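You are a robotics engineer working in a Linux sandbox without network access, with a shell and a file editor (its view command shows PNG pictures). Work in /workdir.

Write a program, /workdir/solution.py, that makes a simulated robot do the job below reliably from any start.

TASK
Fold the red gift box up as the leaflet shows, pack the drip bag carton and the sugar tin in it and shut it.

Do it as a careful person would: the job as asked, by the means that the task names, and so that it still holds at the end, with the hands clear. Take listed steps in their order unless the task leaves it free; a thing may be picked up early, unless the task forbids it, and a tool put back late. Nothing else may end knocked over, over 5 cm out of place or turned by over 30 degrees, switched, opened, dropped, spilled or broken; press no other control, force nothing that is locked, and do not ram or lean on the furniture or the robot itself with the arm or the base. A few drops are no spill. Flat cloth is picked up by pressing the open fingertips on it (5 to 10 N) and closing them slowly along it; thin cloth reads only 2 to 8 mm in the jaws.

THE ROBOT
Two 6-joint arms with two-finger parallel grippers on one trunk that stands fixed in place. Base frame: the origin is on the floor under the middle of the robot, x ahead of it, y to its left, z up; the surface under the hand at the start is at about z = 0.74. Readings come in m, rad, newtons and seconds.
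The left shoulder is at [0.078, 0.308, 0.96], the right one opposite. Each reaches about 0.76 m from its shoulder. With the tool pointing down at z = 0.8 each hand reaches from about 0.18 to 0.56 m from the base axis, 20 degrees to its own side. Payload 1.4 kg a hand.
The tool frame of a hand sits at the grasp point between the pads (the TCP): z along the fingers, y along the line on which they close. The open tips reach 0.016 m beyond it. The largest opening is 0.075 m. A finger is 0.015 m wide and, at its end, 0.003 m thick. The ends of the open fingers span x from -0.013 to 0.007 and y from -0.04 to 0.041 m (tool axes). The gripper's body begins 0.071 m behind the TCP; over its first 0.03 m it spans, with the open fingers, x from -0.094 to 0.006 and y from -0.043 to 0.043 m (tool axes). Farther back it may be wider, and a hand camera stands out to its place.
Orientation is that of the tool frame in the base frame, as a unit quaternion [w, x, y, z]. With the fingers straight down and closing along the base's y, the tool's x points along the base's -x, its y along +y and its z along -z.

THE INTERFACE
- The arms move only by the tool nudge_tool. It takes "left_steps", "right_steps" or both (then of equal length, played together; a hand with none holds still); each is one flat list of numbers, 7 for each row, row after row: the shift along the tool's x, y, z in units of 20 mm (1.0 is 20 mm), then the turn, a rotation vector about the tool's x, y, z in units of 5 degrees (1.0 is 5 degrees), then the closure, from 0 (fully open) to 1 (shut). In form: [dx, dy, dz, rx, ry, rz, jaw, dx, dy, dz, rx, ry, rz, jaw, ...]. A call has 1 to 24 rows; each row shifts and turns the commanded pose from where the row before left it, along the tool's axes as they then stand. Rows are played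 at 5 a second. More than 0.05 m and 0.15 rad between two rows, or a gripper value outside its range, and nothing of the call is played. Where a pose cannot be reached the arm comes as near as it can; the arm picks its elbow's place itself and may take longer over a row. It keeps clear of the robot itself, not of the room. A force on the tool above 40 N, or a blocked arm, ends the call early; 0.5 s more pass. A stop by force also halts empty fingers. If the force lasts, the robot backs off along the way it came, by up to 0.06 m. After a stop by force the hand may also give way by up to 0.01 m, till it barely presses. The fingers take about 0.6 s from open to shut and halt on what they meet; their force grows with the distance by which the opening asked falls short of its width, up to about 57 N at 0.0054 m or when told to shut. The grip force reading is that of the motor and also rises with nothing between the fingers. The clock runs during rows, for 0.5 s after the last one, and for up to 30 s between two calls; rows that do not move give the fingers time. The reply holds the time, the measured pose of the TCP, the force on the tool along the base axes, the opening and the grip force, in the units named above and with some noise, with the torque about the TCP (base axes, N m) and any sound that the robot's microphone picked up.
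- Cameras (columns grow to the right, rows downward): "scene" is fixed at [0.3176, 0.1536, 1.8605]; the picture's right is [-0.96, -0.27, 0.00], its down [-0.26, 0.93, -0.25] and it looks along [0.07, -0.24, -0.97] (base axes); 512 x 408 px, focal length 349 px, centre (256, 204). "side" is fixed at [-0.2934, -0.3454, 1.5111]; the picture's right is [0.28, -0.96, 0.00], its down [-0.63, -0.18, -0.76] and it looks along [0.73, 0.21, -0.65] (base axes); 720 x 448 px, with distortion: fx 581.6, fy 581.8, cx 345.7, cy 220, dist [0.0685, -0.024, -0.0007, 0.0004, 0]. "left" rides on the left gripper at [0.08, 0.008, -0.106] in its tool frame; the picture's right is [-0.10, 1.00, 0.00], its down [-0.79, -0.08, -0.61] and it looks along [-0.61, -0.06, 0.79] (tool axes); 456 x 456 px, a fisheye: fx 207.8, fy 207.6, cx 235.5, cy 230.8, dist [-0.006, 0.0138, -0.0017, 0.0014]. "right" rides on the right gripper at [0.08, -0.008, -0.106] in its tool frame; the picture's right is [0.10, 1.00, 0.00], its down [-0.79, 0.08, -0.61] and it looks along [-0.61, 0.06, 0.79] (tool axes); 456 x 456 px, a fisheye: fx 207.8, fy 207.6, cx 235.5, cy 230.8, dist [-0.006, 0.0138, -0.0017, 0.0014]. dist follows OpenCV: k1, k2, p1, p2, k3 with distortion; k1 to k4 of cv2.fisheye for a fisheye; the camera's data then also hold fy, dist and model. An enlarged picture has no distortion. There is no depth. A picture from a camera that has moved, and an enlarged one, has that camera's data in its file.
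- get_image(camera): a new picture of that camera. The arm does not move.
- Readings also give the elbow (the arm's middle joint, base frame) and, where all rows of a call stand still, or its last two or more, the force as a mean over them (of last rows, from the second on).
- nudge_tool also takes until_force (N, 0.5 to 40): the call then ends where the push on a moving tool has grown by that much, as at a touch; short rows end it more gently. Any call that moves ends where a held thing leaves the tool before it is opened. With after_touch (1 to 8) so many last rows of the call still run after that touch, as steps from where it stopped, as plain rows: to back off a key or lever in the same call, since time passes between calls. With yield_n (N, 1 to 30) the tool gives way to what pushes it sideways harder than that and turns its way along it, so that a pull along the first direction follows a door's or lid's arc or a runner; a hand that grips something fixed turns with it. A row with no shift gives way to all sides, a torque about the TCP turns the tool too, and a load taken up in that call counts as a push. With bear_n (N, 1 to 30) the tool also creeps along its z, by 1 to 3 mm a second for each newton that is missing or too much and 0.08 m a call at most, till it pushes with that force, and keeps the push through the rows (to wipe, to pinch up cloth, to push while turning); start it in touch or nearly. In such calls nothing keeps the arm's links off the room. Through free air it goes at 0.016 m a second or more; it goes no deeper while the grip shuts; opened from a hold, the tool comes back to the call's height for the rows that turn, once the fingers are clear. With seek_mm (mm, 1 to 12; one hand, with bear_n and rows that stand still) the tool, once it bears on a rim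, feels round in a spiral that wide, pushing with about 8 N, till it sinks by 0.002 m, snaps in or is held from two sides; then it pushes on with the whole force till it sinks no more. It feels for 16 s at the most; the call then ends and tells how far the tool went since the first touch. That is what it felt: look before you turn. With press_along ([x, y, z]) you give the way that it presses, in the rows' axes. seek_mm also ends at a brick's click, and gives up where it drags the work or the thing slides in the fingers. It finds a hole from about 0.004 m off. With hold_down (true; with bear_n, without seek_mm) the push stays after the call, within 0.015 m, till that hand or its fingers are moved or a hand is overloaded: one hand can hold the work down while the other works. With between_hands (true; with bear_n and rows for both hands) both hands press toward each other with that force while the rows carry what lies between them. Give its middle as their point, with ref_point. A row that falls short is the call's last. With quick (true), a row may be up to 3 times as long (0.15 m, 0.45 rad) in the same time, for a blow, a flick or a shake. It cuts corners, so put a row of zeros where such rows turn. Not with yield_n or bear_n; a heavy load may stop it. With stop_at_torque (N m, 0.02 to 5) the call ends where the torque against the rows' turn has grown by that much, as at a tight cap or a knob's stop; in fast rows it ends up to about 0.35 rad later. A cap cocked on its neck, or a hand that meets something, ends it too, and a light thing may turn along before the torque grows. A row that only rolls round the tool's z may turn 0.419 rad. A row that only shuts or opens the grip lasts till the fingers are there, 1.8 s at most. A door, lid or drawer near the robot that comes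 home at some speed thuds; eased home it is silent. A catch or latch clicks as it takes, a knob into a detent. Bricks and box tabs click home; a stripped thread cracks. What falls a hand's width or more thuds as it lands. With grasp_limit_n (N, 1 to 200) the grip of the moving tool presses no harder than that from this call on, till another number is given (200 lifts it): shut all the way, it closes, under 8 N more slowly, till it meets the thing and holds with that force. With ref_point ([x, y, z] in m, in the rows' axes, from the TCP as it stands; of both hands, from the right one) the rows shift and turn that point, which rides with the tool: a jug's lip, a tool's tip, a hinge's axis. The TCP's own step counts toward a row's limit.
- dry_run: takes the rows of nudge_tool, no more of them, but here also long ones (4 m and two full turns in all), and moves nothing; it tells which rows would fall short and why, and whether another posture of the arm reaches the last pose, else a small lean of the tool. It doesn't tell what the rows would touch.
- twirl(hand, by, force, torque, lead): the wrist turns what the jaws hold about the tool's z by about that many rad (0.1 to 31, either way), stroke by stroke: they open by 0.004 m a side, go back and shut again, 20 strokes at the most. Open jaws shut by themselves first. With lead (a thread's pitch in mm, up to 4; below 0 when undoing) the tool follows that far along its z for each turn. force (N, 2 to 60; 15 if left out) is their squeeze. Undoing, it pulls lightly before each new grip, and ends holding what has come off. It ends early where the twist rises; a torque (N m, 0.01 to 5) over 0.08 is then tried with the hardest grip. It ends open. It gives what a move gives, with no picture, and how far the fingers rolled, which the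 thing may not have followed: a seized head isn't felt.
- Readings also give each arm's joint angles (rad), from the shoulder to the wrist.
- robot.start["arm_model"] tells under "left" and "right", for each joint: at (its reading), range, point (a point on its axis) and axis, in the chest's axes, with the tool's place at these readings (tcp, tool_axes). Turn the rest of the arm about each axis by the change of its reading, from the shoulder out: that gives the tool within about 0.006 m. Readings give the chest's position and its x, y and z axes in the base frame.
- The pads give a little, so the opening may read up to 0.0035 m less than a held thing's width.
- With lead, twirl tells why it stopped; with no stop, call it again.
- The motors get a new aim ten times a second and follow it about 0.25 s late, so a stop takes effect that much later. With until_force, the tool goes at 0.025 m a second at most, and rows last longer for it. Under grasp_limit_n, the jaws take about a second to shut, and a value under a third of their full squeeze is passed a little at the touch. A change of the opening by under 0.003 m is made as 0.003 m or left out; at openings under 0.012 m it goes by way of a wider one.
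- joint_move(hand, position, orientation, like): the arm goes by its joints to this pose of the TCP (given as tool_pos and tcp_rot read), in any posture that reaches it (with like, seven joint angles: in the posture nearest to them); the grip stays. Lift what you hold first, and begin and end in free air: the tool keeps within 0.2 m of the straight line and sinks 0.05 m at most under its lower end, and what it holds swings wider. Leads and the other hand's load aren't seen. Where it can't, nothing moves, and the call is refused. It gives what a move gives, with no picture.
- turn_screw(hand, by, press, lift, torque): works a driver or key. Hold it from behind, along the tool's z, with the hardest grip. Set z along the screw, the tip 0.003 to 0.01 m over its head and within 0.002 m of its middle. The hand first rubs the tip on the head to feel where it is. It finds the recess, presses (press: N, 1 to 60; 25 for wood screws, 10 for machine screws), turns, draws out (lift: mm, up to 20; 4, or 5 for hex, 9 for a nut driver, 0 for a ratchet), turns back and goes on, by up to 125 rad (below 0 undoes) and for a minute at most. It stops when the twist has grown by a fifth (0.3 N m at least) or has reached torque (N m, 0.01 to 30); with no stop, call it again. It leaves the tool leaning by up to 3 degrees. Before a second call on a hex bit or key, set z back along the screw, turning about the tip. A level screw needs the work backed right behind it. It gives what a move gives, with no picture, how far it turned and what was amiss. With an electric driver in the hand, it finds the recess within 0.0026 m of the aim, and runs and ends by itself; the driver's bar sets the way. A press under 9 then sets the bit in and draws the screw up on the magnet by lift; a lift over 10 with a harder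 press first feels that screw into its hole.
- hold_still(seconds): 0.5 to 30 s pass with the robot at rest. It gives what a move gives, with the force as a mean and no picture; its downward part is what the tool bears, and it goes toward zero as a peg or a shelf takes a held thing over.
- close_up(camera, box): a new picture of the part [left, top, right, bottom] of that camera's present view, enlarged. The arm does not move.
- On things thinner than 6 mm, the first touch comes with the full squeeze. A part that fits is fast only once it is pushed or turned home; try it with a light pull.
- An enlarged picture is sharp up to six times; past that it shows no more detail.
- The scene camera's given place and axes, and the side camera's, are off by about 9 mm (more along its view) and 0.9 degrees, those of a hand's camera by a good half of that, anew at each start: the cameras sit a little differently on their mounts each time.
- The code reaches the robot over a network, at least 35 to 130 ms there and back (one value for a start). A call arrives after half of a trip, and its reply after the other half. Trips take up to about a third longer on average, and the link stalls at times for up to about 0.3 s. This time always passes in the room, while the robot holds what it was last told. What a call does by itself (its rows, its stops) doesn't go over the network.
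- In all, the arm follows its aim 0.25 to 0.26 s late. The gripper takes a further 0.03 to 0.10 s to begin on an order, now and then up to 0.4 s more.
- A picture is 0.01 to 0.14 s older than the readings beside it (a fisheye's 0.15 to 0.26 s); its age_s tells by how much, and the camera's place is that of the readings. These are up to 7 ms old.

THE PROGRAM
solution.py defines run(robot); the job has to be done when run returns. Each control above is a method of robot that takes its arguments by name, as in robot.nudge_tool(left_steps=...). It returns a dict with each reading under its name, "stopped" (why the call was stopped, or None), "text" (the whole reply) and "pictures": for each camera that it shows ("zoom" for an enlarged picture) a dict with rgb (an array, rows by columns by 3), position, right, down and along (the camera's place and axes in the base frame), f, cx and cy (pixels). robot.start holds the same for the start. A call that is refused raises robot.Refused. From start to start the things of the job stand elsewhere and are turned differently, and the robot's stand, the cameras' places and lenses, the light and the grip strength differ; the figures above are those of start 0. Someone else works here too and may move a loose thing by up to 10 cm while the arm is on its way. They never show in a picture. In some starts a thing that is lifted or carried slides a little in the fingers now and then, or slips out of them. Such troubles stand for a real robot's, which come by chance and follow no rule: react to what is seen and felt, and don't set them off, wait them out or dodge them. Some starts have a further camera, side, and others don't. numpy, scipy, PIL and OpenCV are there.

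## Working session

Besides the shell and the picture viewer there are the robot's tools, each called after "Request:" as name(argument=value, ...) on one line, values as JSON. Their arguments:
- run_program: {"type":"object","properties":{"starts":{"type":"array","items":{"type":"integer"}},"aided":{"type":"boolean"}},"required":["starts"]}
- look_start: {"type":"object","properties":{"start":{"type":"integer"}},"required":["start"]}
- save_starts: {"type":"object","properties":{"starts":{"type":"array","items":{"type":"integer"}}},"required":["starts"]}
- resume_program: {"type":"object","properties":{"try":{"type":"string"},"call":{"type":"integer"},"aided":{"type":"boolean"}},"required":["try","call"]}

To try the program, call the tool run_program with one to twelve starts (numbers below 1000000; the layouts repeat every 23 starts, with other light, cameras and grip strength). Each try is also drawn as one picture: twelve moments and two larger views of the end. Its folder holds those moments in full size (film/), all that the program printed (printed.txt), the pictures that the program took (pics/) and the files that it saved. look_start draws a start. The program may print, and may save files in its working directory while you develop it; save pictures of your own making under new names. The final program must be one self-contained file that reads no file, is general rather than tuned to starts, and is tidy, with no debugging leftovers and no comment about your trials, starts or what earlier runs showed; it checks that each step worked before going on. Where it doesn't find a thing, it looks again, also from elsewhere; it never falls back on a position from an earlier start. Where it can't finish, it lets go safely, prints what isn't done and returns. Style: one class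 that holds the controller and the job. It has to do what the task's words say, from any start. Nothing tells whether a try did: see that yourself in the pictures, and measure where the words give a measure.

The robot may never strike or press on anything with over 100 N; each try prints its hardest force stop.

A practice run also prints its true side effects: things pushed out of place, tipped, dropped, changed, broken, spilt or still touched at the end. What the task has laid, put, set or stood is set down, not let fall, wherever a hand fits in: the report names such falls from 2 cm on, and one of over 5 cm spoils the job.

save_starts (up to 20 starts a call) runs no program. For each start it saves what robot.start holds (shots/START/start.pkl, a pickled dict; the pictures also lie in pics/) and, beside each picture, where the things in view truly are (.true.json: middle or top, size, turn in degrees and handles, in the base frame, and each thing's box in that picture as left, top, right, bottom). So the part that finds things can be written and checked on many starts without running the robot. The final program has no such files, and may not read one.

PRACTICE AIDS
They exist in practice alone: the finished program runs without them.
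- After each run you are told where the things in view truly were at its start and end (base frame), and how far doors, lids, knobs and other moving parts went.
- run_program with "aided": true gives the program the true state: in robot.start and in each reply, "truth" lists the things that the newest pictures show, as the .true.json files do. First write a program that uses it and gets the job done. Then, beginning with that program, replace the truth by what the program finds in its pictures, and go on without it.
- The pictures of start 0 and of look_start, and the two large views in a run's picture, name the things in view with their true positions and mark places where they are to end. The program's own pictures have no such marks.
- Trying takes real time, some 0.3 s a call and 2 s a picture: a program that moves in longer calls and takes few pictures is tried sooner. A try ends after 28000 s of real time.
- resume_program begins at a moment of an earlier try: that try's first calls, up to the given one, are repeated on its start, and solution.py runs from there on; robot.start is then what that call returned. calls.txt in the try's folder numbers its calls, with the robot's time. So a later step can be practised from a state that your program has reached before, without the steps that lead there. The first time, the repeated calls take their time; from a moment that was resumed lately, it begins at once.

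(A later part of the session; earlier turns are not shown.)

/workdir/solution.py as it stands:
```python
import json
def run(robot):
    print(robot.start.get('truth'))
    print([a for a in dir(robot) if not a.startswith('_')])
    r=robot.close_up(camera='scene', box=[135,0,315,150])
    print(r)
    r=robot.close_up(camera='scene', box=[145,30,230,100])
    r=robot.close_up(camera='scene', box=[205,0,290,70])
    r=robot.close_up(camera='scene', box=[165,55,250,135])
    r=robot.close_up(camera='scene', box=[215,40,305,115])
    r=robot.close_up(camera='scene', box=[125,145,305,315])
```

View /workdir/m0.png

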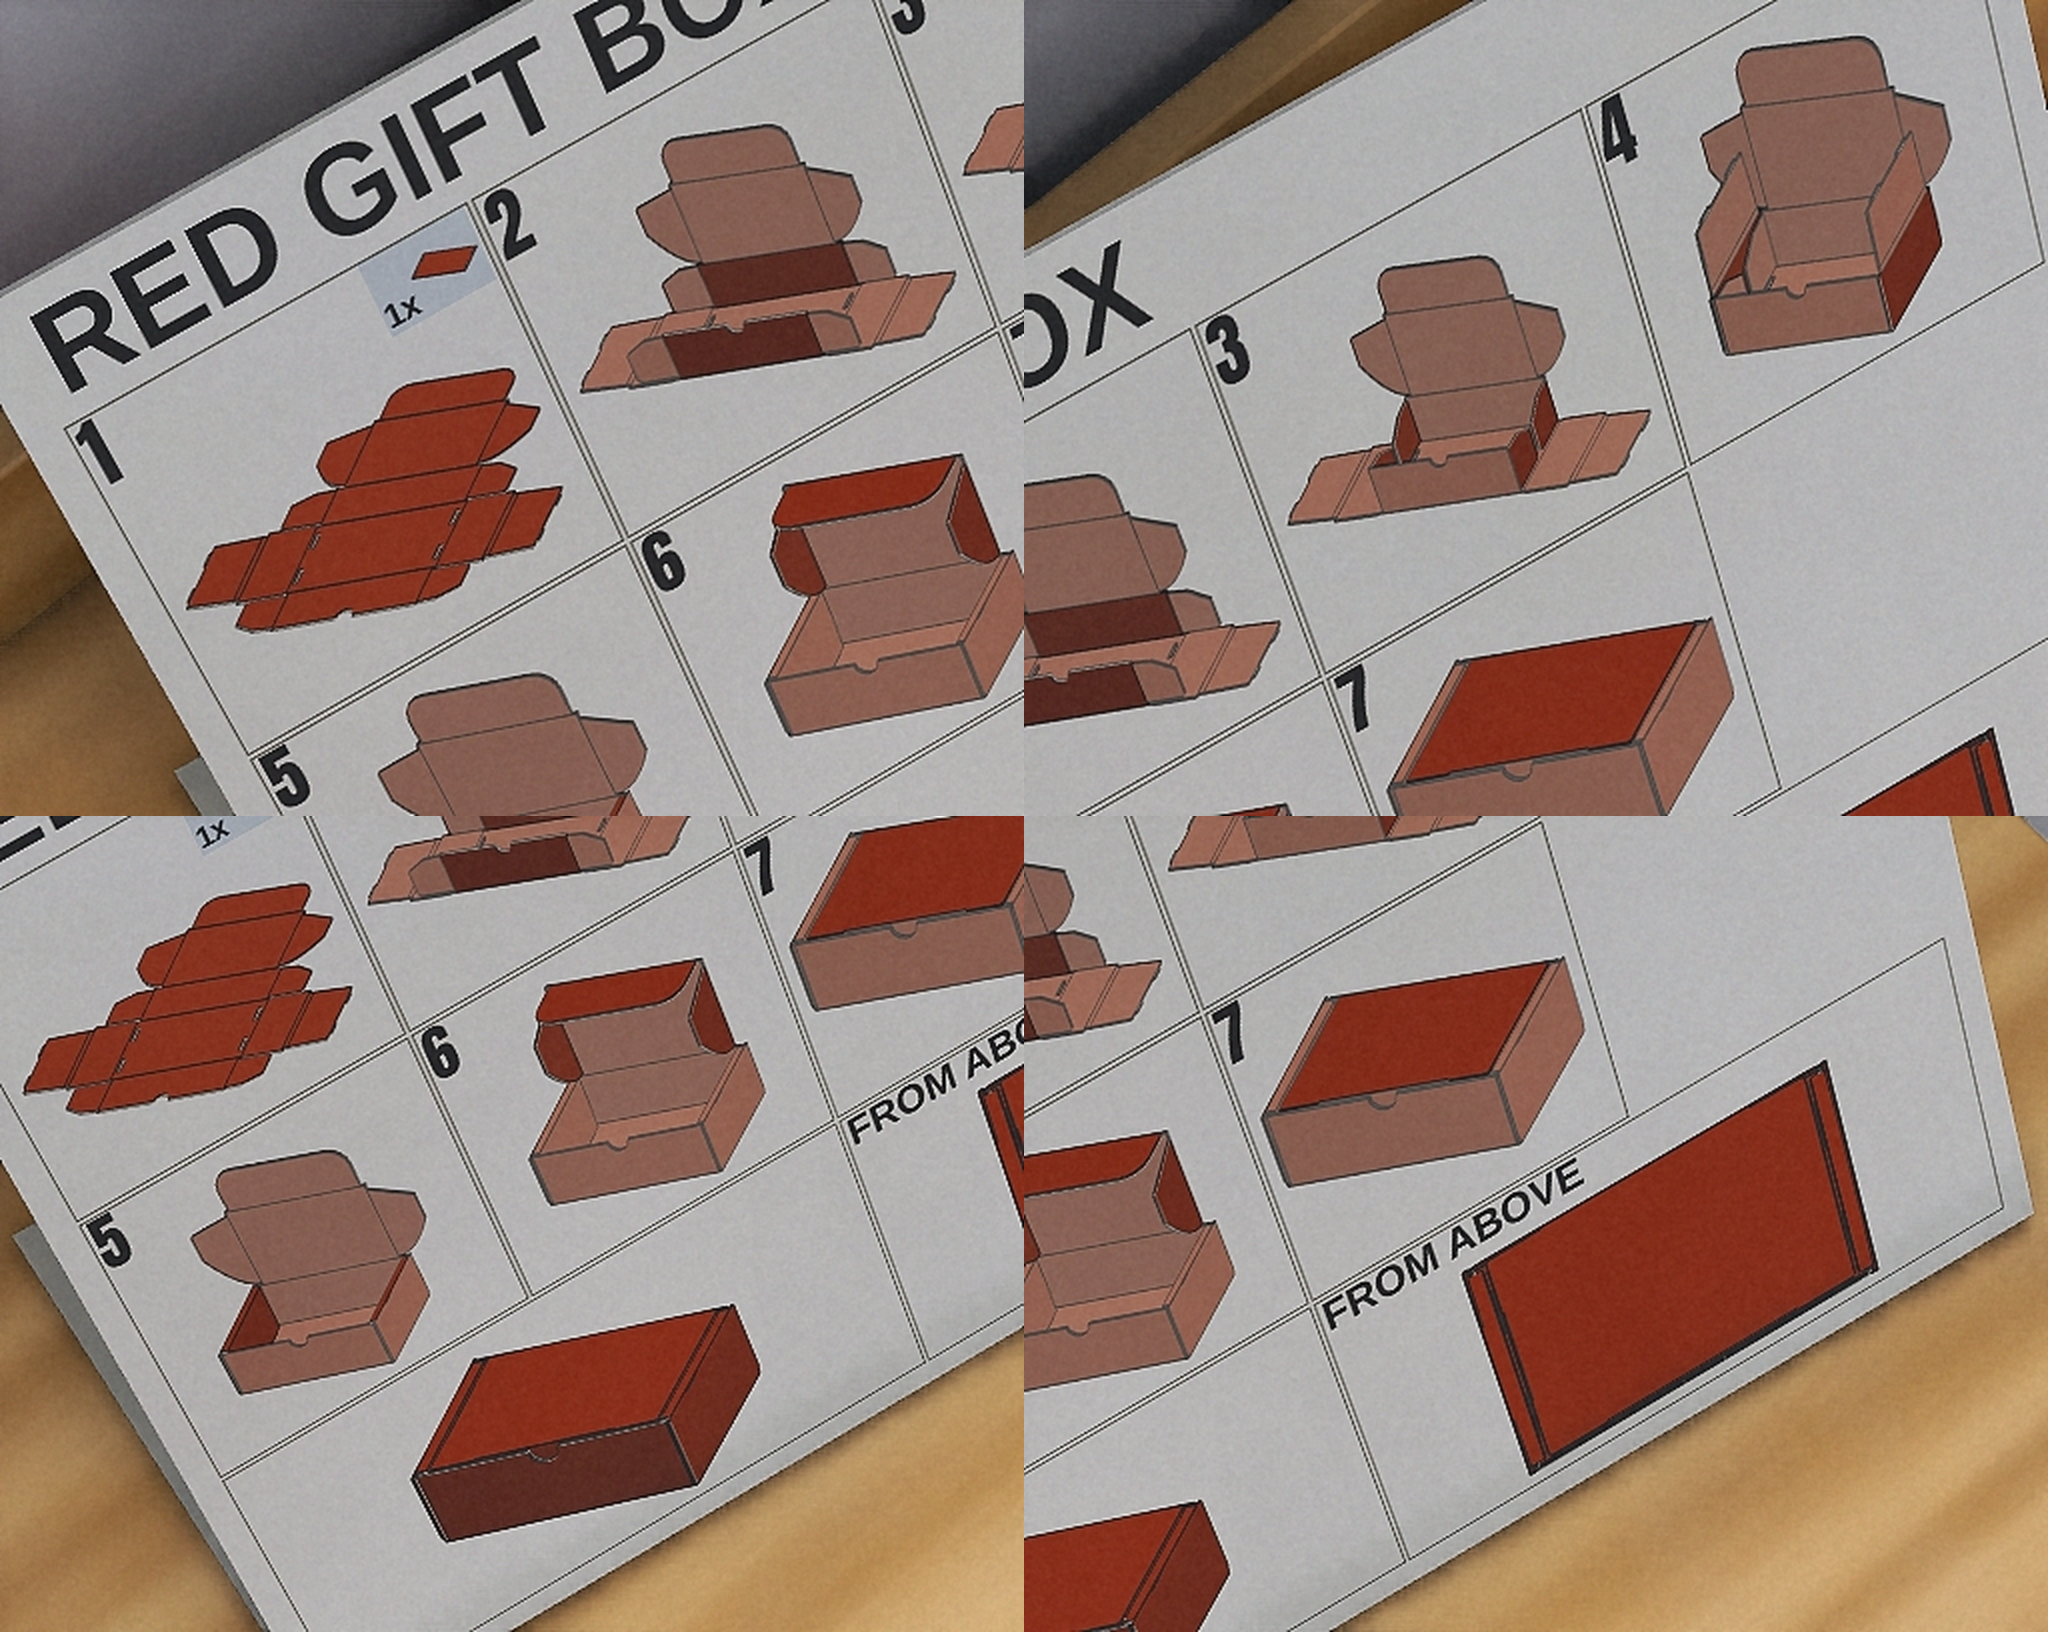

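View /workdir/m2.png

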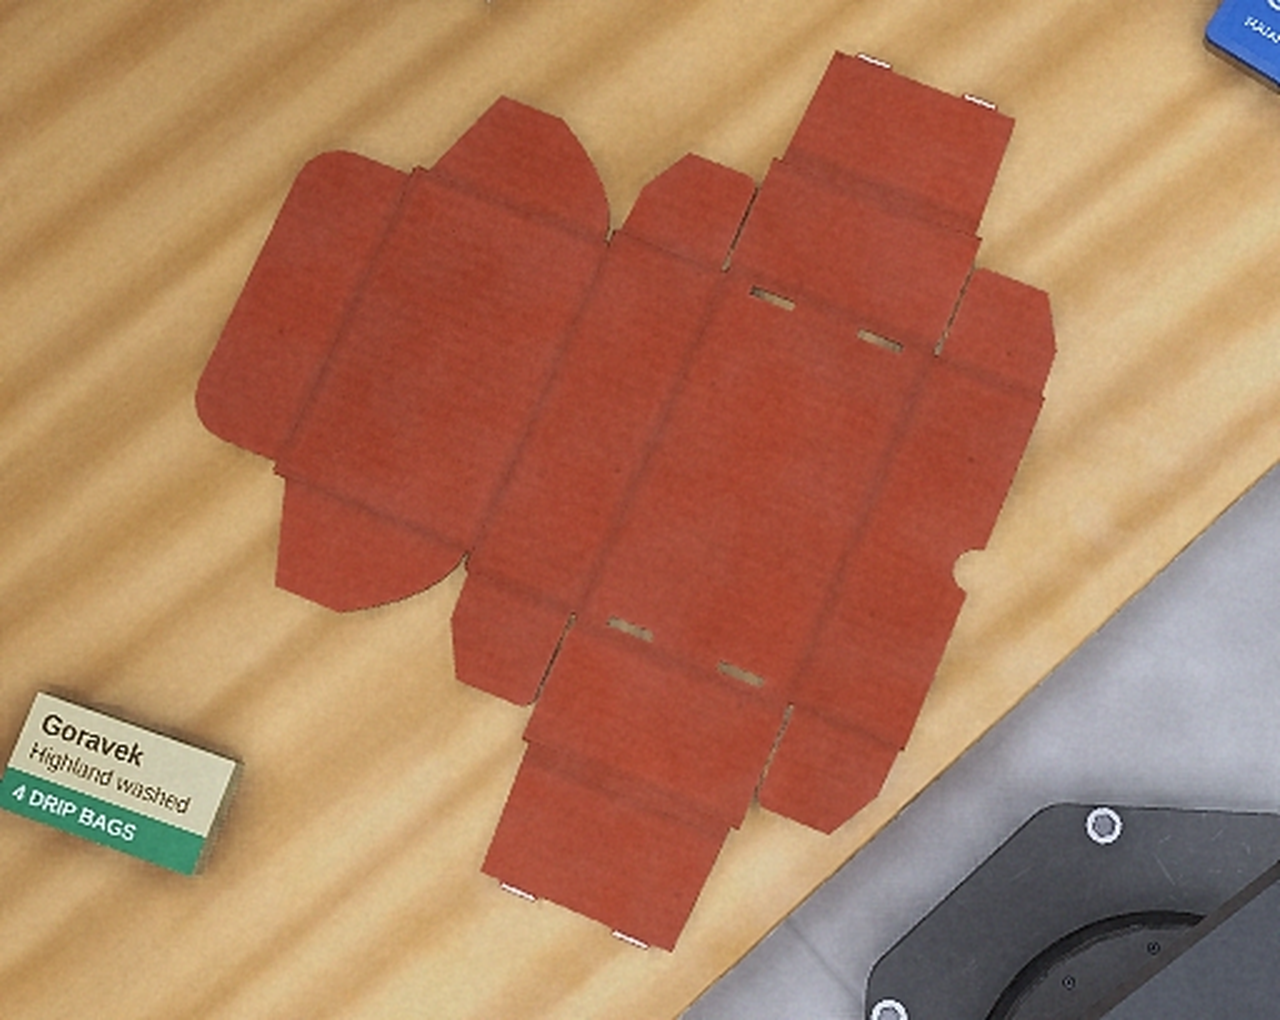

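View /workdir/runs/003_start1/film.png

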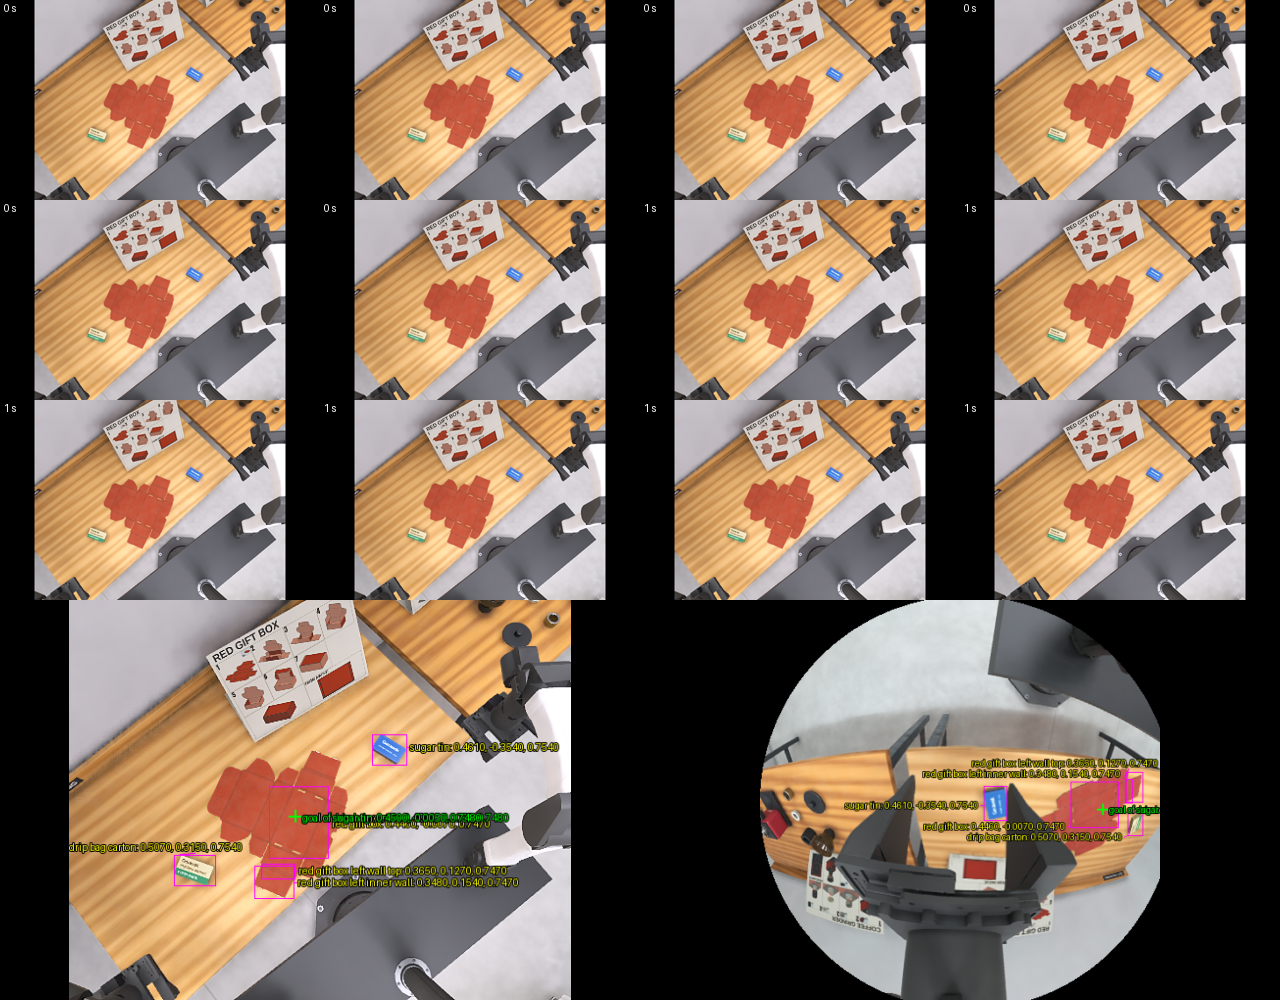

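```bash
cd /workdir; cat > geo.py <<'E'
import json,glob,numpy as np
from collections import defaultdict
acc=defaultdict(lambda: defaultdict(list))
for s in range(23):
    th={}
    for f in glob.glob(f'shots/{s}/pics/*.true.json'):
        for t in json.load(open(f))['things']: th[t['name']]=t
    b=th['red gift box']; c=np.array(b['centre']); a=np.radians(b['yaw'])
    R=np.array([[np.cos(a),-np.sin(a),0],[np.sin(a),np.cos(a),0],[0,0,1]])
    for n,t in th.items():
        if 'moves' in t:
            acc[n]['c'].append(R.T@(np.array(t['centre'])-c))
            acc[n]['p'].append(R.T@(np.array(t['pivot'])-c))
            acc[n]['a'].append(R.T@np.array(t['axis'])/1000)
            if 'handles' in t: acc[n]['h'].append(R.T@(np.array(t['handles'][0])-c))
            acc[n]['so']=[np.array(t['shut_open'])/1000]
for n,d in acc.items():
    print(n,len(d['c']),{k:np.round(np.mean(v,0)*1000,1).tolist() for k,v in d.items()})
E
python3 geo.py; python3 -c "
import json,glob
for s in range(23):
    print(s,json.load(open(f'/workdir/shots/{s}/pics/000_scene.json')))
for s in range(6):
    print(s,json.load(open(f'/workdir/shots/{s}/pics/000_side.json')))
for s in range(6):
    print(s,json.load(open(f'/workdir/shots/{s}/pics/000_right.json')))
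"
```

```text
red gift box right front ear 18 {'c': [113.7, -82.1, 0.0], 'p': [90.0, -84.5, 0.0], 'a': [-0.0, -1.0, 0.0], 'h': [131.9, -78.2, 0.0], 'so': [90.0, 0.0]}
red gift box right inner wall 16 {'c': [188.0, -0.3, 0.0], 'p': [159.0, -0.2, 0.0], 'a': [-0.0, -1.0, 0.0], 'h': [209.4, -0.2, 0.0], 'so': [90.0, 0.0]}
red gift box right wall top 17 {'c': [155.9, -0.3, 0.0], 'p': [152.3, -0.2, 0.0], 'a': [-0.0, -1.0, 0.0], 'so': [90.0, 0.0]}
red gift box right outer wall 20 {'c': [123.0, -0.0, 0.0], 'p': [93.3, -0.1, 0.0], 'a': [-0.0, -1.0, 0.0], 'so': [90.0, 0.0]}
red gift box front wall 18 {'c': [0.0, -83.2, 0.0], 'p': [-0.1, -54.0, 0.0], 'a': [-1.0, 0.0, 0.0], 'so': [90.0, 0.0]}
red gift box right back ear 17 {'c': [113.8, 82.1, 0.0], 'p': [90.1, 84.0, 0.0], 'a': [-0.0, -1.0, 0.0], 'h': [132.0, 78.1, 0.0], 'so': [90.0, 0.0]}
red gift box back wall 21 {'c': [0.2, 83.7, 0.0], 'p': [-0.0, 54.1, 0.0], 'a': [1.0, -0.0, 0.0], 'so': [90.0, 0.0]}
red gift box right lid wing 12 {'c': [104.2, 165.4, 0.0], 'p': [82.5, 163.4, 0.0], 'a': [-0.0, -1.0, 0.0], 'h': [124.8, 176.3, 0.0], 'so': [90.0, 0.0]}
red gift box left front ear 16 {'c': [-113.7, -82.0, 0.0], 'p': [-90.1, -84.2, 0.0], 'a': [0.0, 1.0, 0.0], 'h': [-132.0, -78.0, 0.0], 'so': [90.0, 0.0]}
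red gift box lid 15 {'c': [0.1, 165.4, 0.0], 'p': [0.1, 113.0, 0.0], 'a': [1.0, -0.0, 0.0], 'so': [90.0, 0.0]}
red gift box left outer wall 18 {'c': [-122.9, 0.1, 0.0], 'p': [-93.2, 0.1, 0.0], 'a': [0.0, 1.0, 0.0], 'so': [90.0, 0.0]}
red gift box left inner wall 17 {'c': [-188.2, -0.0, 0.0], 'p': [-159.1, -0.1, 0.0], 'a': [0.0, 1.0, 0.0], 'h': [-209.5, -0.1, 0.0], 'so': [90.0, 0.0]}
red gift box left wall top 19 {'c': [-155.9, -0.0, 0.0], 'p': [-152.3, 0.0, 0.0], 'a': [0.0, 1.0, 0.0], 'so': [90.0, 0.0]}
red gift box left back ear 15 {'c': [-113.6, 82.2, 0.0], 'p': [-89.9, 84.3, 0.0], 'a': [-0.0, 1.0, 0.0], 'h': [-131.9, 78.3, 0.0], 'so': [90.0, 0.0]}
red gift box left lid wing 12 {'c': [-103.6, 165.7, 0.0], 'p': [-82.0, 163.7, 0.0], 'a': [-0.0, 1.0, 0.0], 'h': [-124.0, 176.7, 0.0], 'so': [90.0, 0.0]}
red gift box tuck flap 6 {'c': [1.1, 243.6, 0.0], 'p': [1.0, 217.7, 0.0], 'a': [1.0, -0.0, 0.0], 'h': [1.1, 261.8, 0.0], 'so': [90.0, 0.0]}
0 {'position': [0.3176, 0.1536, 1.8605], 'right': [-0.9632, -0.2687, 0.0], 'down': [-0.2604, 0.9335, -0.2464], 'along': [0.0662, -0.2373, -0.9692], 'f': 349.1, 'cx': 256.0, 'cy': 204.0, 'age_s': 0.08}
1 {'position': [0.2555, 0.0418, 1.8627], 'right': [-0.5835, -0.8121, 0.0], 'down': [-0.7947, 0.571, -0.2062], 'along': [0.1675, -0.1203, -0.9785], 'f': 390.7, 'cx': 256.0, 'cy': 204.0, 'age_s': 0.089}
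2 {'position': [0.1294, -0.1784, 1.8366], 'right': [0.3931, -0.9195, 0.0], 'down': [-0.8949, -0.3826, -0.2299], 'along': [0.2113, 0.0904, -0.9732], 'f': 431.9, 'cx': 256.0, 'cy': 204.0, 'age_s': 0.036}
3 {'position': [0.1098, 0.2711, 1.8623], 'right': [-0.8163, -0.5776, 0.0], 'down': [-0.5271, 0.7449, -0.409], 'along': [0.2363, -0.3339, -0.9125], 'f': 414.9, 'cx': 256.0, 'cy': 204.0, 'age_s': 0.035}
4 {'position': [0.2521, 0.061, 1.7731], 'right': [-0.1897, -0.9818, 0.0], 'down': [-0.9699, 0.1874, -0.1553], 'along': [0.1525, -0.0295, -0.9879], 'f': 413.8, 'cx': 256.0, 'cy': 204.0, 'age_s': 0.119}
5 {'position': [0.4446, -0.4595, 1.7801], 'right': [0.9588, -0.2841, 0.0], 'down': [-0.2552, -0.8614, -0.4392], 'along': [0.1247, 0.4211, -0.8984], 'f': 425.3, 'cx': 256.0, 'cy': 204.0, 'age_s': 0.034}
6 {'position': [0.3319, -0.4012, 1.8078], 'right': [0.8607, -0.5091, 0.0], 'down': [-0.4757, -0.8042, -0.3563], 'along': [0.1814, 0.3067, -0.9344], 'f': 415.5, 'cx': 256.0, 'cy': 204.0, 'age_s': 0.024}
7 {'position': [0.1506, 0.1807, 1.8875], 'right': [-0.8434, -0.5373, 0.0], 'down': [-0.4975, 0.781, -0.3774], 'along': [0.2028, -0.3183, -0.9261], 'f': 391.6, 'cx': 256.0, 'cy': 204.0, 'age_s': 0.071}
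8 {'position': [0.3414, -0.4295, 1.7646], 'right': [0.8738, -0.4864, 0.0], 'down': [-0.4556, -0.8184, -0.3502], 'along': [0.1703, 0.306, -0.9367], 'f': 426.4, 'cx': 256.0, 'cy': 204.0, 'age_s': 0.084}
9 {'position': [0.2425, -0.2963, 1.8091], 'right': [0.8416, -0.5401, 0.0], 'down': [-0.5114, -0.7968, -0.3218], 'along': [0.1738, 0.2708, -0.9468], 'f': 367.9, 'cx': 256.0, 'cy': 204.0, 'age_s': 0.095}
10 {'position': [0.2277, -0.1494, 1.833], 'right': [0.6195, -0.785, 0.0], 'down': [-0.7721, -0.6092, -0.1809], 'along': [0.142, 0.1121, -0.9835], 'f': 374.8, 'cx': 256.0, 'cy': 204.0, 'age_s': 0.04}
11 {'position': [0.2006, 0.251, 1.797], 'right': [-0.9022, -0.4313, 0.0], 'down': [-0.4115, 0.8607, -0.2997], 'along': [0.1293, -0.2703, -0.954], 'f': 332.3, 'cx': 256.0, 'cy': 204.0, 'age_s': 0.068}
12 {'position': [0.066, -0.2976, 1.788], 'right': [0.4826, -0.8758, 0.0], 'down': [-0.8037, -0.4429, -0.3975], 'along': [0.3481, 0.1918, -0.9176], 'f': 388.2, 'cx': 256.0, 'cy': 204.0, 'age_s': 0.114}
13 {'position': [0.1115, -0.1575, 1.8458], 'right': [-0.1033, -0.9947, 0.0], 'down': [-0.9438, 0.098, -0.3157], 'along': [0.314, -0.0326, -0.9489], 'f': 544.9, 'cx': 256.0, 'cy': 204.0, 'age_s': 0.023}
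14 {'position': [0.3728, 0.0571, 1.8848], 'right': [-0.9778, -0.2094, 0.0], 'down': [-0.2038, 0.9517, -0.2296], 'along': [0.0481, -0.2245, -0.9733], 'f': 375.7, 'cx': 256.0, 'cy': 204.0, 'age_s': 0.102}
15 {'position': [0.6558, -0.2221, 1.7764], 'right': [0.4826, 0.8758, 0.0], 'down': [0.8175, -0.4505, -0.3587], 'along': [-0.3142, 0.1731, -0.9334], 'f': 400.4, 'cx': 256.0, 'cy': 204.0, 'age_s': 0.096}
16 {'position': [0.6041, -0.1325, 1.8547], 'right': [0.4139, 0.9103, 0.0], 'down': [0.8939, -0.4064, -0.1894], 'along': [-0.1724, 0.0784, -0.9819], 'f': 351.9, 'cx': 256.0, 'cy': 204.0, 'age_s': 0.044}
17 {'position': [0.0837, -0.34, 2.1514], 'right': [0.3584, -0.9336, 0.0], 'down': [-0.8815, -0.3384, -0.3294], 'along': [0.3075, 0.1181, -0.9442], 'f': 560.5, 'cx': 256.0, 'cy': 204.0, 'age_s': 0.086}
18 {'position': [0.1552, -0.0561, 1.8554], 'right': [0.1036, -0.9946, 0.0], 'down': [-0.9694, -0.101, -0.2236], 'along': [0.2224, 0.0232, -0.9747], 'f': 430.7, 'cx': 256.0, 'cy': 204.0, 'age_s': 0.069}
19 {'position': [0.3535, -0.0202, 1.8796], 'right': [-0.715, -0.6991, 0.0], 'down': [-0.6936, 0.7094, -0.1253], 'along': [0.0876, -0.0896, -0.9921], 'f': 315.3, 'cx': 256.0, 'cy': 204.0, 'age_s': 0.11}
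20 {'position': [0.6161, -0.1973, 1.741], 'right': [0.2546, 0.967, 0.0], 'down': [0.925, -0.2436, -0.2915], 'along': [-0.2819, 0.0742, -0.9566], 'f': 360.3, 'cx': 256.0, 'cy': 204.0, 'age_s': 0.044}
21 {'position': [0.1279, -0.2012, 2.1778], 'right': [0.3692, -0.9293, 0.0], 'down': [-0.9005, -0.3578, -0.2471], 'along': [0.2297, 0.0913, -0.969], 'f': 540.4, 'cx': 256.0, 'cy': 204.0, 'age_s': 0.034}
22 {'position': [0.4106, 0.0482, 1.884], 'right': [-0.8336, -0.5524, 0.0], 'down': [-0.5512, 0.8318, -0.0649], 'along': [0.0359, -0.0541, -0.9979], 'f': 318.3, 'cx': 256.0, 'cy': 204.0, 'age_s': 0.106}
0 {'position': [-0.2934, -0.3454, 1.5111], 'right': [0.2751, -0.9614, 0.0], 'down': [-0.6285, -0.1798, -0.7568], 'along': [0.7276, 0.2082, -0.6537], 'f': 581.6, 'cx': 345.7, 'cy': 220.0, 'fy': 581.8, 'dist': [0.0685, -0.024, -0.0007, 0.0004, 0], 'model': 'radial', 'age_s': 0.098}
1 {'position': [0.7702, 0.7547, 1.4437], 'right': [-0.9363, 0.3513, 0.0], 'down': [0.2158, 0.5752, -0.789], 'along': [-0.2772, -0.7388, -0.6143], 'f': 503.7, 'cx': 345.7, 'cy': 220.0, 'fy': 503.9, 'dist': [0.0685, -0.024, -0.0007, 0.0004, 0], 'model': 'radial', 'age_s': 0.088}
2 {'position': [0.2123, 1.0301, 2.2269], 'right': [-0.9945, -0.1049, 0.0], 'down': [-0.084, 0.7959, -0.5995], 'along': [0.0629, -0.5962, -0.8004], 'f': 607.3, 'cx': 345.7, 'cy': 220.0, 'fy': 607.5, 'dist': [0.0685, -0.024, -0.0007, 0.0004, 0], 'model': 'radial', 'age_s': 0.031}
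3 {'position': [-0.0443, 0.9984, 2.3188], 'right': [-0.9394, -0.3429, 0.0], 'down': [-0.2669, 0.7313, -0.6277], 'along': [0.2152, -0.5896, -0.7785], 'f': 607.3, 'cx': 345.7, 'cy': 220.0, 'fy': 607.5, 'dist': [0.0685, -0.024, -0.0007, 0.0004, 0], 'model': 'radial', 'age_s': 0.044}
4 {'position': [0.1263, -0.6354, 1.3601], 'right': [0.8697, -0.4935, 0.0], 'down': [-0.2896, -0.5104, -0.8097], 'along': [0.3996, 0.7042, -0.5868], 'f': 607.3, 'cx': 345.7, 'cy': 220.0, 'fy': 607.5, 'dist': [0.0685, -0.024, -0.0007, 0.0004, 0], 'model': 'radial', 'age_s': 0.107}
5 {'position': [1.017, -0.7679, 1.8908], 'right': [0.8087, 0.5882, 0.0], 'down': [0.4682, -0.6438, -0.6053], 'along': [-0.356, 0.4895, -0.796], 'f': 532.8, 'cx': 345.7, 'cy': 220.0, 'fy': 533.0, 'dist': [0.0685, -0.024, -0.0007, 0.0004, 0], 'model': 'radial', 'age_s': 0.044}
0 {'position': [0.2786, -0.2599, 1.0577], 'right': [-0.098, 0.9952, 0.0036], 'down': [0.7873, 0.0752, 0.6119], 'along': [0.6087, 0.0627, -0.7909], 'f': 207.8, 'cx': 235.5, 'cy': 230.8, 'fy': 207.6, 'dist': [-0.006, 0.0138, -0.0017, 0.0014], 'model': 'fisheye', 'age_s': 0.219}
1 {'position': [0.1791, -0.477, 1.1251], 'right': [-0.0984, 0.995, -0.0134], 'down': [0.7852, 0.0859, 0.6133], 'along': [0.6113, 0.0498, -0.7898], 'f': 207.8, 'cx': 235.5, 'cy': 230.8, 'fy': 207.6, 'dist': [-0.006, 0.0138, -0.0017, 0.0014], 'model': 'fisheye', 'age_s': 0.213}
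2 {'position': [0.2792, -0.1736, 1.0552], 'right': [-0.0951, 0.9954, 0.0042], 'down': [0.7879, 0.0726, 0.6115], 'along': [0.6084, 0.0614, -0.7912], 'f': 207.8, 'cx': 235.5, 'cy': 230.8, 'fy': 207.6, 'dist': [-0.006, 0.0138, -0.0017, 0.0014], 'model': 'fisheye', 'age_s': 0.251}
3 {'position': [0.2368, -0.1146, 1.0905], 'right': [-0.0986, 0.9951, -0.0013], 'down': [0.7869, 0.0788, 0.6121], 'along': [0.6092, 0.0594, -0.7908], 'f': 207.8, 'cx': 235.5, 'cy': 230.8, 'fy': 207.6, 'dist': [-0.006, 0.0138, -0.0017, 0.0014], 'model': 'fisheye', 'age_s': 0.188}
4 {'position': [0.2431, -0.0928, 1.059], 'right': [-0.1001, 0.995, -0.0057], 'down': [0.7856, 0.0826, 0.6132], 'along': [0.6105, 0.0569, -0.7899], 'f': 207.8, 'cx': 235.5, 'cy': 230.8, 'fy': 207.6, 'dist': [-0.006, 0.0138, -0.0017, 0.0014], 'model': 'fisheye', 'age_s': 0.199}
5 {'position': [0.2388, -0.5399, 1.0617], 'right': [-0.0945, 0.9954, -0.0144], 'down': [0.7878, 0.0836, 0.6103], 'along': [0.6086, 0.0463, -0.7921], 'f': 207.8, 'cx': 235.5, 'cy': 230.8, 'fy': 207.6, 'dist': [-0.006, 0.0138, -0.0017, 0.0014], 'model': 'fisheye', 'age_s': 0.196}
```

View /workdir/m1.png

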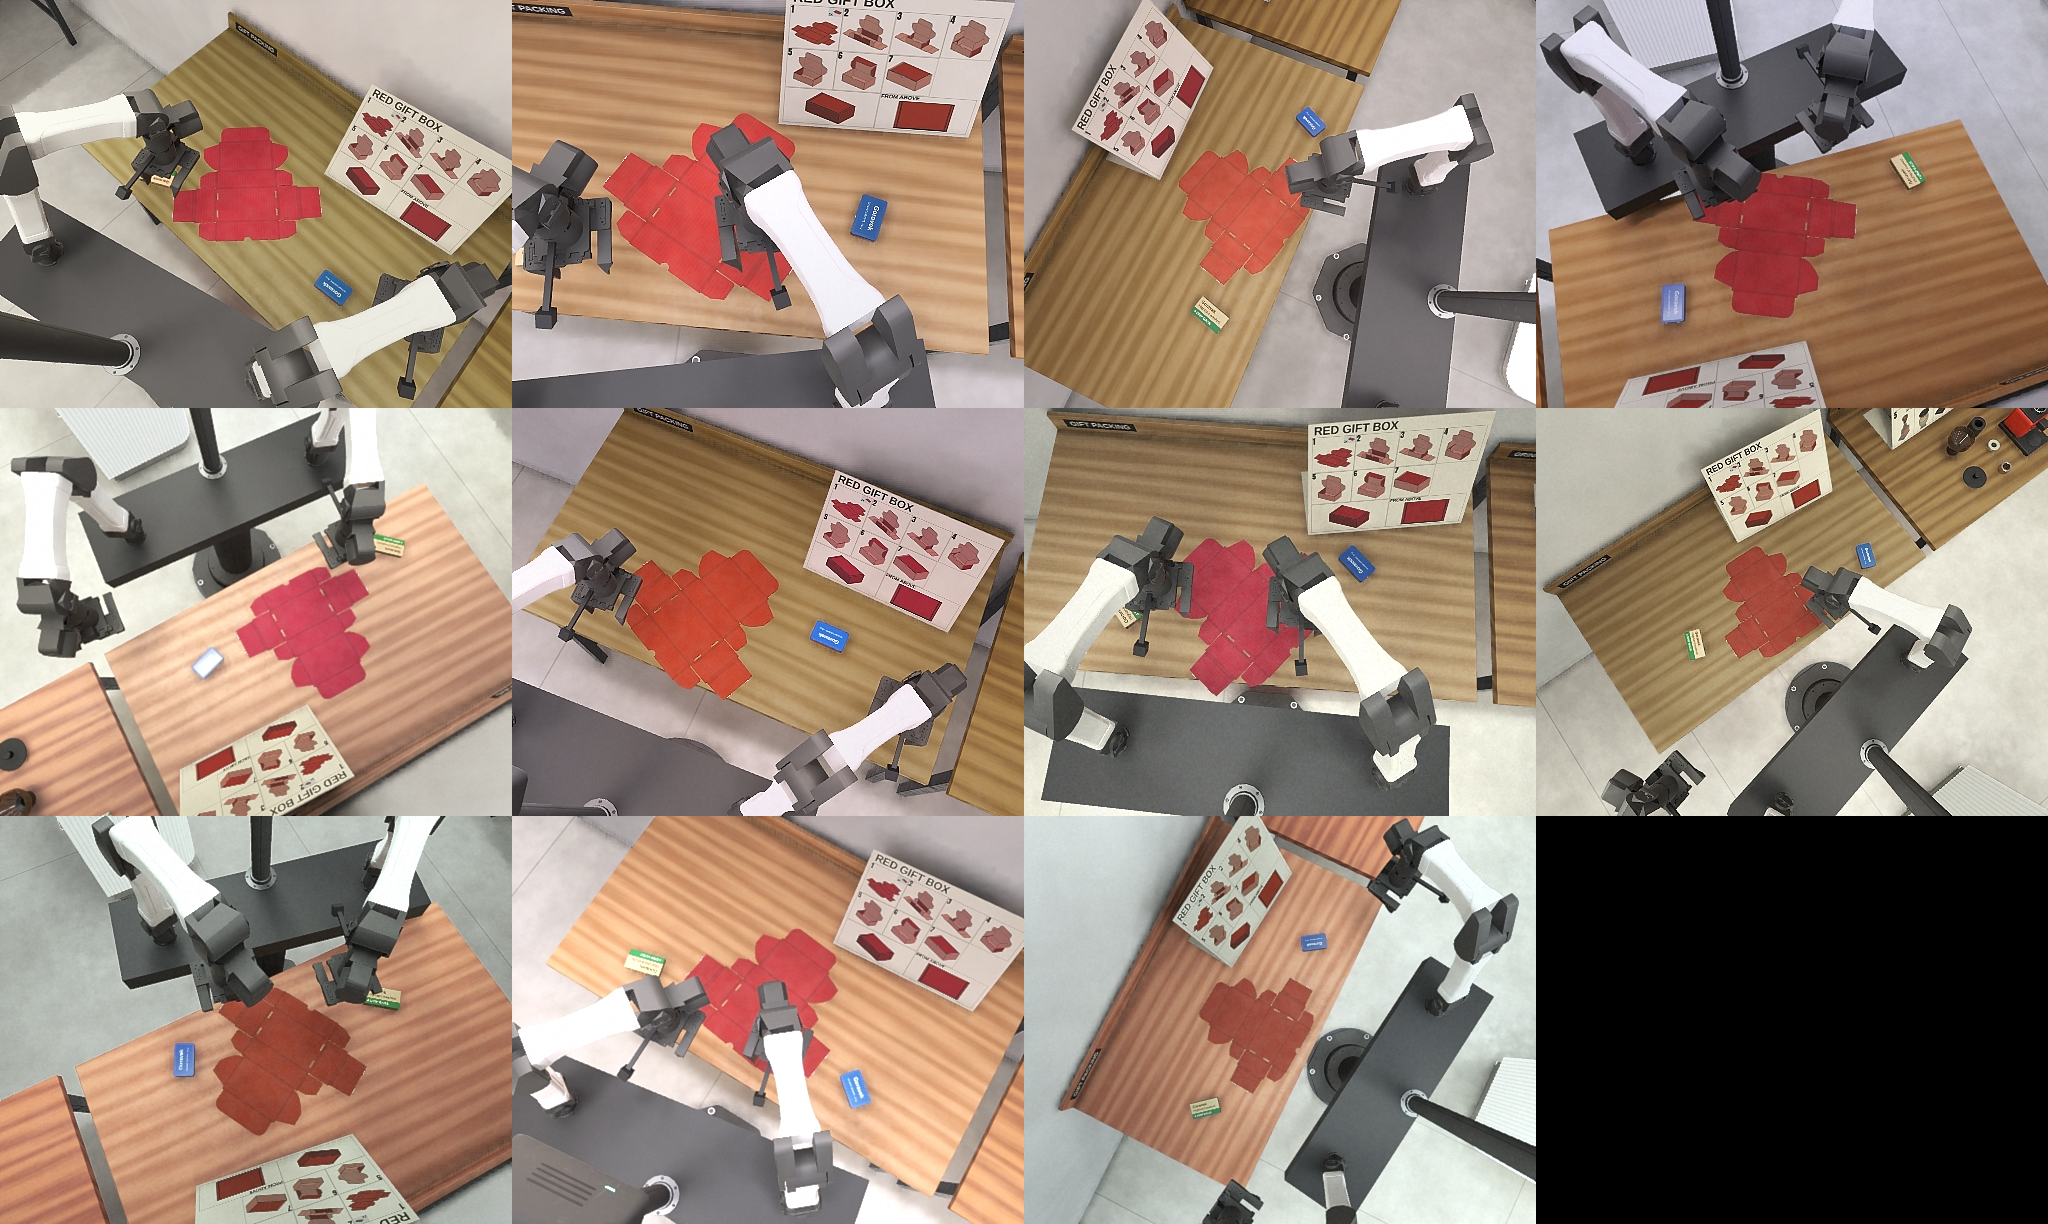

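```bash
cd /workdir
cat > lib0.py <<'E'
import numpy as np, time, pickle
from scipy.spatial.transform import Rotation as Rot, Slerp
def qR(q): return Rot.from_quat([q[1],q[2],q[3],q[0]]).as_matrix()
def rv(v): return Rot.from_rotvec(v).as_matrix()
def Rz(a): return rv([0,0,np.radians(a)])
def Ry(a): return rv([0,np.radians(a),0])
def Rx(a): return rv([np.radians(a),0,0])
DOWN=np.diag([-1.,1,-1])
class Dev:
    def __init__(s,robot):
        s.r=robot; s.last=robot.start; s.cmd={}; s.jaw={}
        for h in('left','right'):
            s.cmd[h]=s.pose(h); s.jaw[h]=float(np.clip(1-s.last[h+'_opening']/0.075,0,1))
    def pose(s,h): return np.array(s.last[h+'_tool_pos']),qR(s.last[h+'_tcp_rot'])
    def go(s,h,p=None,R=None,jaw=None,step=0.03,tail=0,**kw):
        p0,R0=s.cmd[h]; p=p0 if p is None else np.array(p,float); R=R0 if R is None else R
        if jaw is not None: s.jaw[h]=jaw
        w=Rot.from_matrix(R0.T@R).as_rotvec()
        n=int(max(1,np.ceil(np.linalg.norm(p-p0)/step),np.ceil(np.linalg.norm(w)/0.13)))
        rows=[]
        for i in range(n):
            Ri=R0@rv(w*i/n)
            rows.append(list(Ri.T@(p-p0)/n/0.02)+list(np.degrees(w)/n/5)+[s.jaw[h]])
        rows+=[[0]*6+[s.jaw[h]]]*tail
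        for i in range(0,len(rows),24):
            s.last=s.r.nudge_tool(**{h+'_steps':[float(x) for r in rows[i:i+24] for x in r]},**kw)
        s.cmd[h]=(p,R)
        s.show(h)
        return s.last
    def show(s,h):
        p,R=s.cmd[h]; pm,Rm=s.pose(h)
        print(h,'t',s.last['t'],'cmd',np.round(p,4),'err mm',np.round((pm-p)*1000,1),'deg',np.round(np.degrees(Rot.from_matrix(Rm@R.T).as_rotvec()),1),'F',s.last[h+'_wrist_force'],s.last[h+'_opening'],s.last['stopped'])
E
cat lib0.py > solution.py; cat >> solution.py <<'E'
def proj(c,p):
    d=np.array(p)-c['position']; z=d@c['along']
    return np.array([c['cx']+c['f']*(d@c['right'])/z,c['cy']+c['f']*(d@c['down'])/z]),z
def run(robot):
    d=Dev(robot); t=time.time()
    r=d.go('right',[0.35,-0.2,0.9])
    print({k:v for k,v in r.items() if k not in('pictures',)}, list(r['pictures']), time.time()-t)
    d.go('right'); d.go('right'); d.go('right')
    for i in range(4): d.go('right',d.cmd['right'][0]+[0.002,0,0])
    for i in range(4): d.go('right',d.cmd['right'][0]+[-0.002,0,0])
    for i in range(4): d.go('right',d.cmd['right'][0]+[0,-0.002,0])
    for i in range(4): d.go('right',d.cmd['right'][0]+[0,0.002,0])
    for i in range(4): d.go('right',d.cmd['right'][0]+[0,0,0.002])
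    for i in range(4): d.go('right',d.cmd['right'][0]+[0,0,-0.002])
    print(time.time()-t)
    print(robot.dry_run(right_steps=[-20,0,0,0,0,0,0]))
    c=robot.start['pictures']['side']
    P=np.array([0.42,0.1,0.9])
    v=c['position']-P; az=np.degrees(np.arctan2(v[1],v[0])); el=np.degrees(np.arctan2(v[2],np.hypot(v[0],v[1])))
    print(az,el)
    out=[]
    for roll,jaw in[(0,0),(0,1),(90,1),(90,0),(180,0),(180,1)]:
        R=Rz(az)@Ry(-el)@Rz(-roll)@DOWN
        d.go('left',P,R,jaw,tail=4)
        pm,Rm=d.pose('left')
        for off,half in((0.09,0.14),(0.02,0.06)):
            u,z=proj(c,pm-Rm[:,2]*off-Rm[:,0]*0.02); w=half*c['f']/z
            im=robot.close_up(camera='side',box=[int(u[0]-w),int(u[1]-w),int(u[0]+w),int(u[1]+w)])
            out.append((pm,Rm,im['pictures']['zoom']))
    pickle.dump(out,open('grip.pkl','wb'))
    print(time.time()-t)
E
```

```text
(no output)
```

Request:
run_program(starts=[1], aided=true)

```text
start 1: the program ran to its end; ended at 45 s after 47 calls; force stops 0; side effects: none; picture: runs/004_start1/film.png
truly, at the start (base frame, m): red gift box middle [0.446, -0.007, 0.747], turned -59.0 degrees; drip bag carton middle [0.507, 0.315, 0.754], turned -146.0 degrees; red gift box inside top [0.45, -0.005, 0.748], turned -59.0 degrees; sugar tin middle [0.461, -0.354, 0.754], turned -160.0 degrees; red gift box left inner wall middle [0.348, 0.154, 0.747], turned to 0.0 degrees (shut 90.0, open 0.0); red gift box left wall top middle [0.365, 0.127, 0.747], turned to 0.0 degrees (shut 90.0, open 0.0)
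truly, at the end (base frame, m): red gift box middle [0.446, -0.007, 0.747], turned -59.0 degrees; drip bag carton middle [0.507, 0.315, 0.754], turned -146.0 degrees; red gift box inside top [0.45, -0.005, 0.748], turned -59.0 degrees; sugar tin middle [0.461, -0.354, 0.754], turned -160.0 degrees; red gift box left outer wall middle [0.382, 0.098, 0.747], turned to -0.0 degrees (shut 90.0, open 0.0); red gift box left back ear middle [0.457, 0.133, 0.747], turned to 0.0 degrees (shut 90.0, open 0.0); red gift box left wall top middle [0.365, 0.127, 0.747], turned to 0.0 degrees (shut 90.0, open 0.0); red gift box left inner wall middle [0.348, 0.154, 0.747], turned to 0.0 degrees (shut 90.0, open 0.0); red gift box left front ear middle [0.317, 0.048, 0.747], turned to -0.0 degrees (shut 90.0, open 0.0); red gift box right front ear middle [0.435, -0.146, 0.747], turned to -0.0 degrees (shut 90.0, open 0.0); red gift box back wall middle [0.518, 0.037, 0.747], turned to -0.0 degrees (shut 90.0, open 0.0); red gift box left lid wing middle [0.534, 0.168, 0.747], turned to 0.0 degrees (shut 90.0, open 0.0); red gift box front wall middle [0.375, -0.05, 0.747], turned to 0.0 degrees (shut 90.0, open 0.0); red gift box lid middle [0.588, 0.079, 0.747], turned to -0.0 degrees (shut 90.0, open 0.0); red gift box right outer wall middle [0.51, -0.112, 0.747], turned to -0.0 degrees (shut 90.0, open 0.0); red gift box right wall top middle [0.527, -0.14, 0.747], turned to 0.0 degrees (shut 90.0, open 0.0)
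truly, parts that move: red gift box left inner wall turns from 90 (shut) to 0 (open) degrees: 0 at the start, 0 to 0 on the way, 0 at the end; red gift box left wall top turns from 90 (shut) to 0 (open) degrees: 0 at the start, 0 to 0 on the way, 0 at the end; red gift box right front ear turns from 90 (shut) to 0 (open) degrees: -0 at the start, -0 to -0 on the way, -0 at the end; red gift box front wall turns from 90 (shut) to 0 (open) degrees: 0 at the start, 0 to 0 on the way, 0 at the end; red gift box right outer wall turns from 90 (shut) to 0 (open) degrees: -0 at the start, -0 to -0 on the way, -0 at the end; red gift box right wall top turns from 90 (shut) to 0 (open) degrees: 0 at the start, 0 to 0 on the way, 0 at the end; red gift box right inner wall turns from 90 (shut) to 0 (open) degrees: 0 at the start, 0 to 0 on the way, 0 at the end; red gift box left front ear turns from 90 (shut) to 0 (open) degrees: -0 at the start, -0 to -0 on the way, -0 at the end
0.52, 0.0], 'pivot': [0.525, -0.137, 0.747], 'now': 0.0, 'shut_open': [90.0, 0.0]}, {'name': 'red gift box right inner wall', 'centre': [0.544, -0.168, 0.747], 'handles': [[0.555, -0.186, 0.747]], 'moves': 'turns', 'axis': [-0.85, -0.52, 0.0], 'pivot': [0.529, -0.143, 0.747], 'now': 0.0, 'shut_open': [90.0, 0.0]}, {'name': 'red gift box left front ear', 'centre': [0.317, 0.048, 0.747], 'handles': [[0.311, 0.065, 0.747]], 'moves': 'turns', 'axis': [0.85, 0.52, 0.0], 'pivot': [0.327, 0.026, 0.747], 'now': -0.0, 'shut_open': [90.0, 0.0]}, {'name': 'red gift box right back ear', 'centre': [0.575, -0.061, 0.747], 'handles': [[0.581, -0.079, 0.747]], 'moves': 'turns', 'axis': [-0.85, -0.52, 0.0], 'pivot': [0.565, -0.04, 0.747], 'now': 0.0, 'shut_open': [90.0, 0.0]}, {'name': 'red gift box back wall', 'centre':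 [0.518, 0.037, 0.747], 'moves': 'turns', 'axis': [0.52, -0.85, 0.0], 'pivot': [0.492, 0.021, 0.747], 'now': -0.0, 'shut_open': [90.0, 0.0]}, {'name': 'red gift box left outer wall', 'centre': [0.382, 0.098, 0.747], 'moves': 'turns', 'axis': [0.85, 0.52, 0.0], 'pivot': [0.398, 0.073, 0.747], 'now': -0.0, 'shut_open': [90.0, 0.0]}, {'name': 'red gift box left wall top', 'centre': [0.365, 0.127, 0.747], 'moves': 'turns', 'axis': [0.85, 0.52, 0.0], 'pivot': [0.367, 0.124, 0.747], 'now': 0.0, 'shut_open': [90.0, 0.0]}, {'name': 'red gift box right lid wing', 'centre': [0.642, -0.009, 0.747], 'handles': [[0.662, -0.021, 0.747]], 'moves': 'turns', 'axis': [-0.85, -0.52, 0.0], 'pivot': [0.629, 0.008, 0.747], 'now': 0.0, 'shut_open': [90.0, 0.0]}, {'name': 'red gift box left back ear', 'centre': [0.457, 0.133, 0.747], 'handles': [[0.445, 0.147, 0.747]], 'moves': 'turns', 'axis': [0.85, 0.52, 0.0], 'pivot': [0.471, 0.114, 0.747], 'now': 0.0, 'shut_open': [90.0, 0.0]}], 'pictures': {}}
61.857607536011706 36.214518089452184
left t 29.1 cmd [0.42 0.1  0.9 ] err mm [-1.1  1.9  0.3] deg [-0.1  0.2 -0. ] F [-0.7, 1.4, -0.3] 0.075 None
left t 31.5 cmd [0.42 0.1  0.9 ] err mm [0.  1.6 1.9] deg [-0.1 -0.   0.1] F [-0.9, 0.6, -1.2] 0.0 None
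left t 35.8 cmd [0.42 0.1  0.9 ] err mm [-0.4  0.5  1.1] deg [-0.1 -0.   0.4] F [-0.7, 1.4, -0.5] 0.0 None
left t 38.0 cmd [0.42 0.1  0.9 ] err mm [-0.6  0.8 -0.6] deg [-0.   0.1  0. ] F [0.0, 0.0, -0.6] 0.075 None
left t 42.2 cmd [0.42 0.1  0.9 ] err mm [-0.1  0.8 -2.8] deg [0.1 0.3 0.2] F [0.7, 0.0, 1.0] 0.075 None
left t 44.5 cmd [0.42 0.1  0.9 ] err mm [-0.5  0.3 -2.7] deg [0.1 0.1 0.1] F [-0.1, -1.2, -0.9] 0.0 None
29.518718242645264
```

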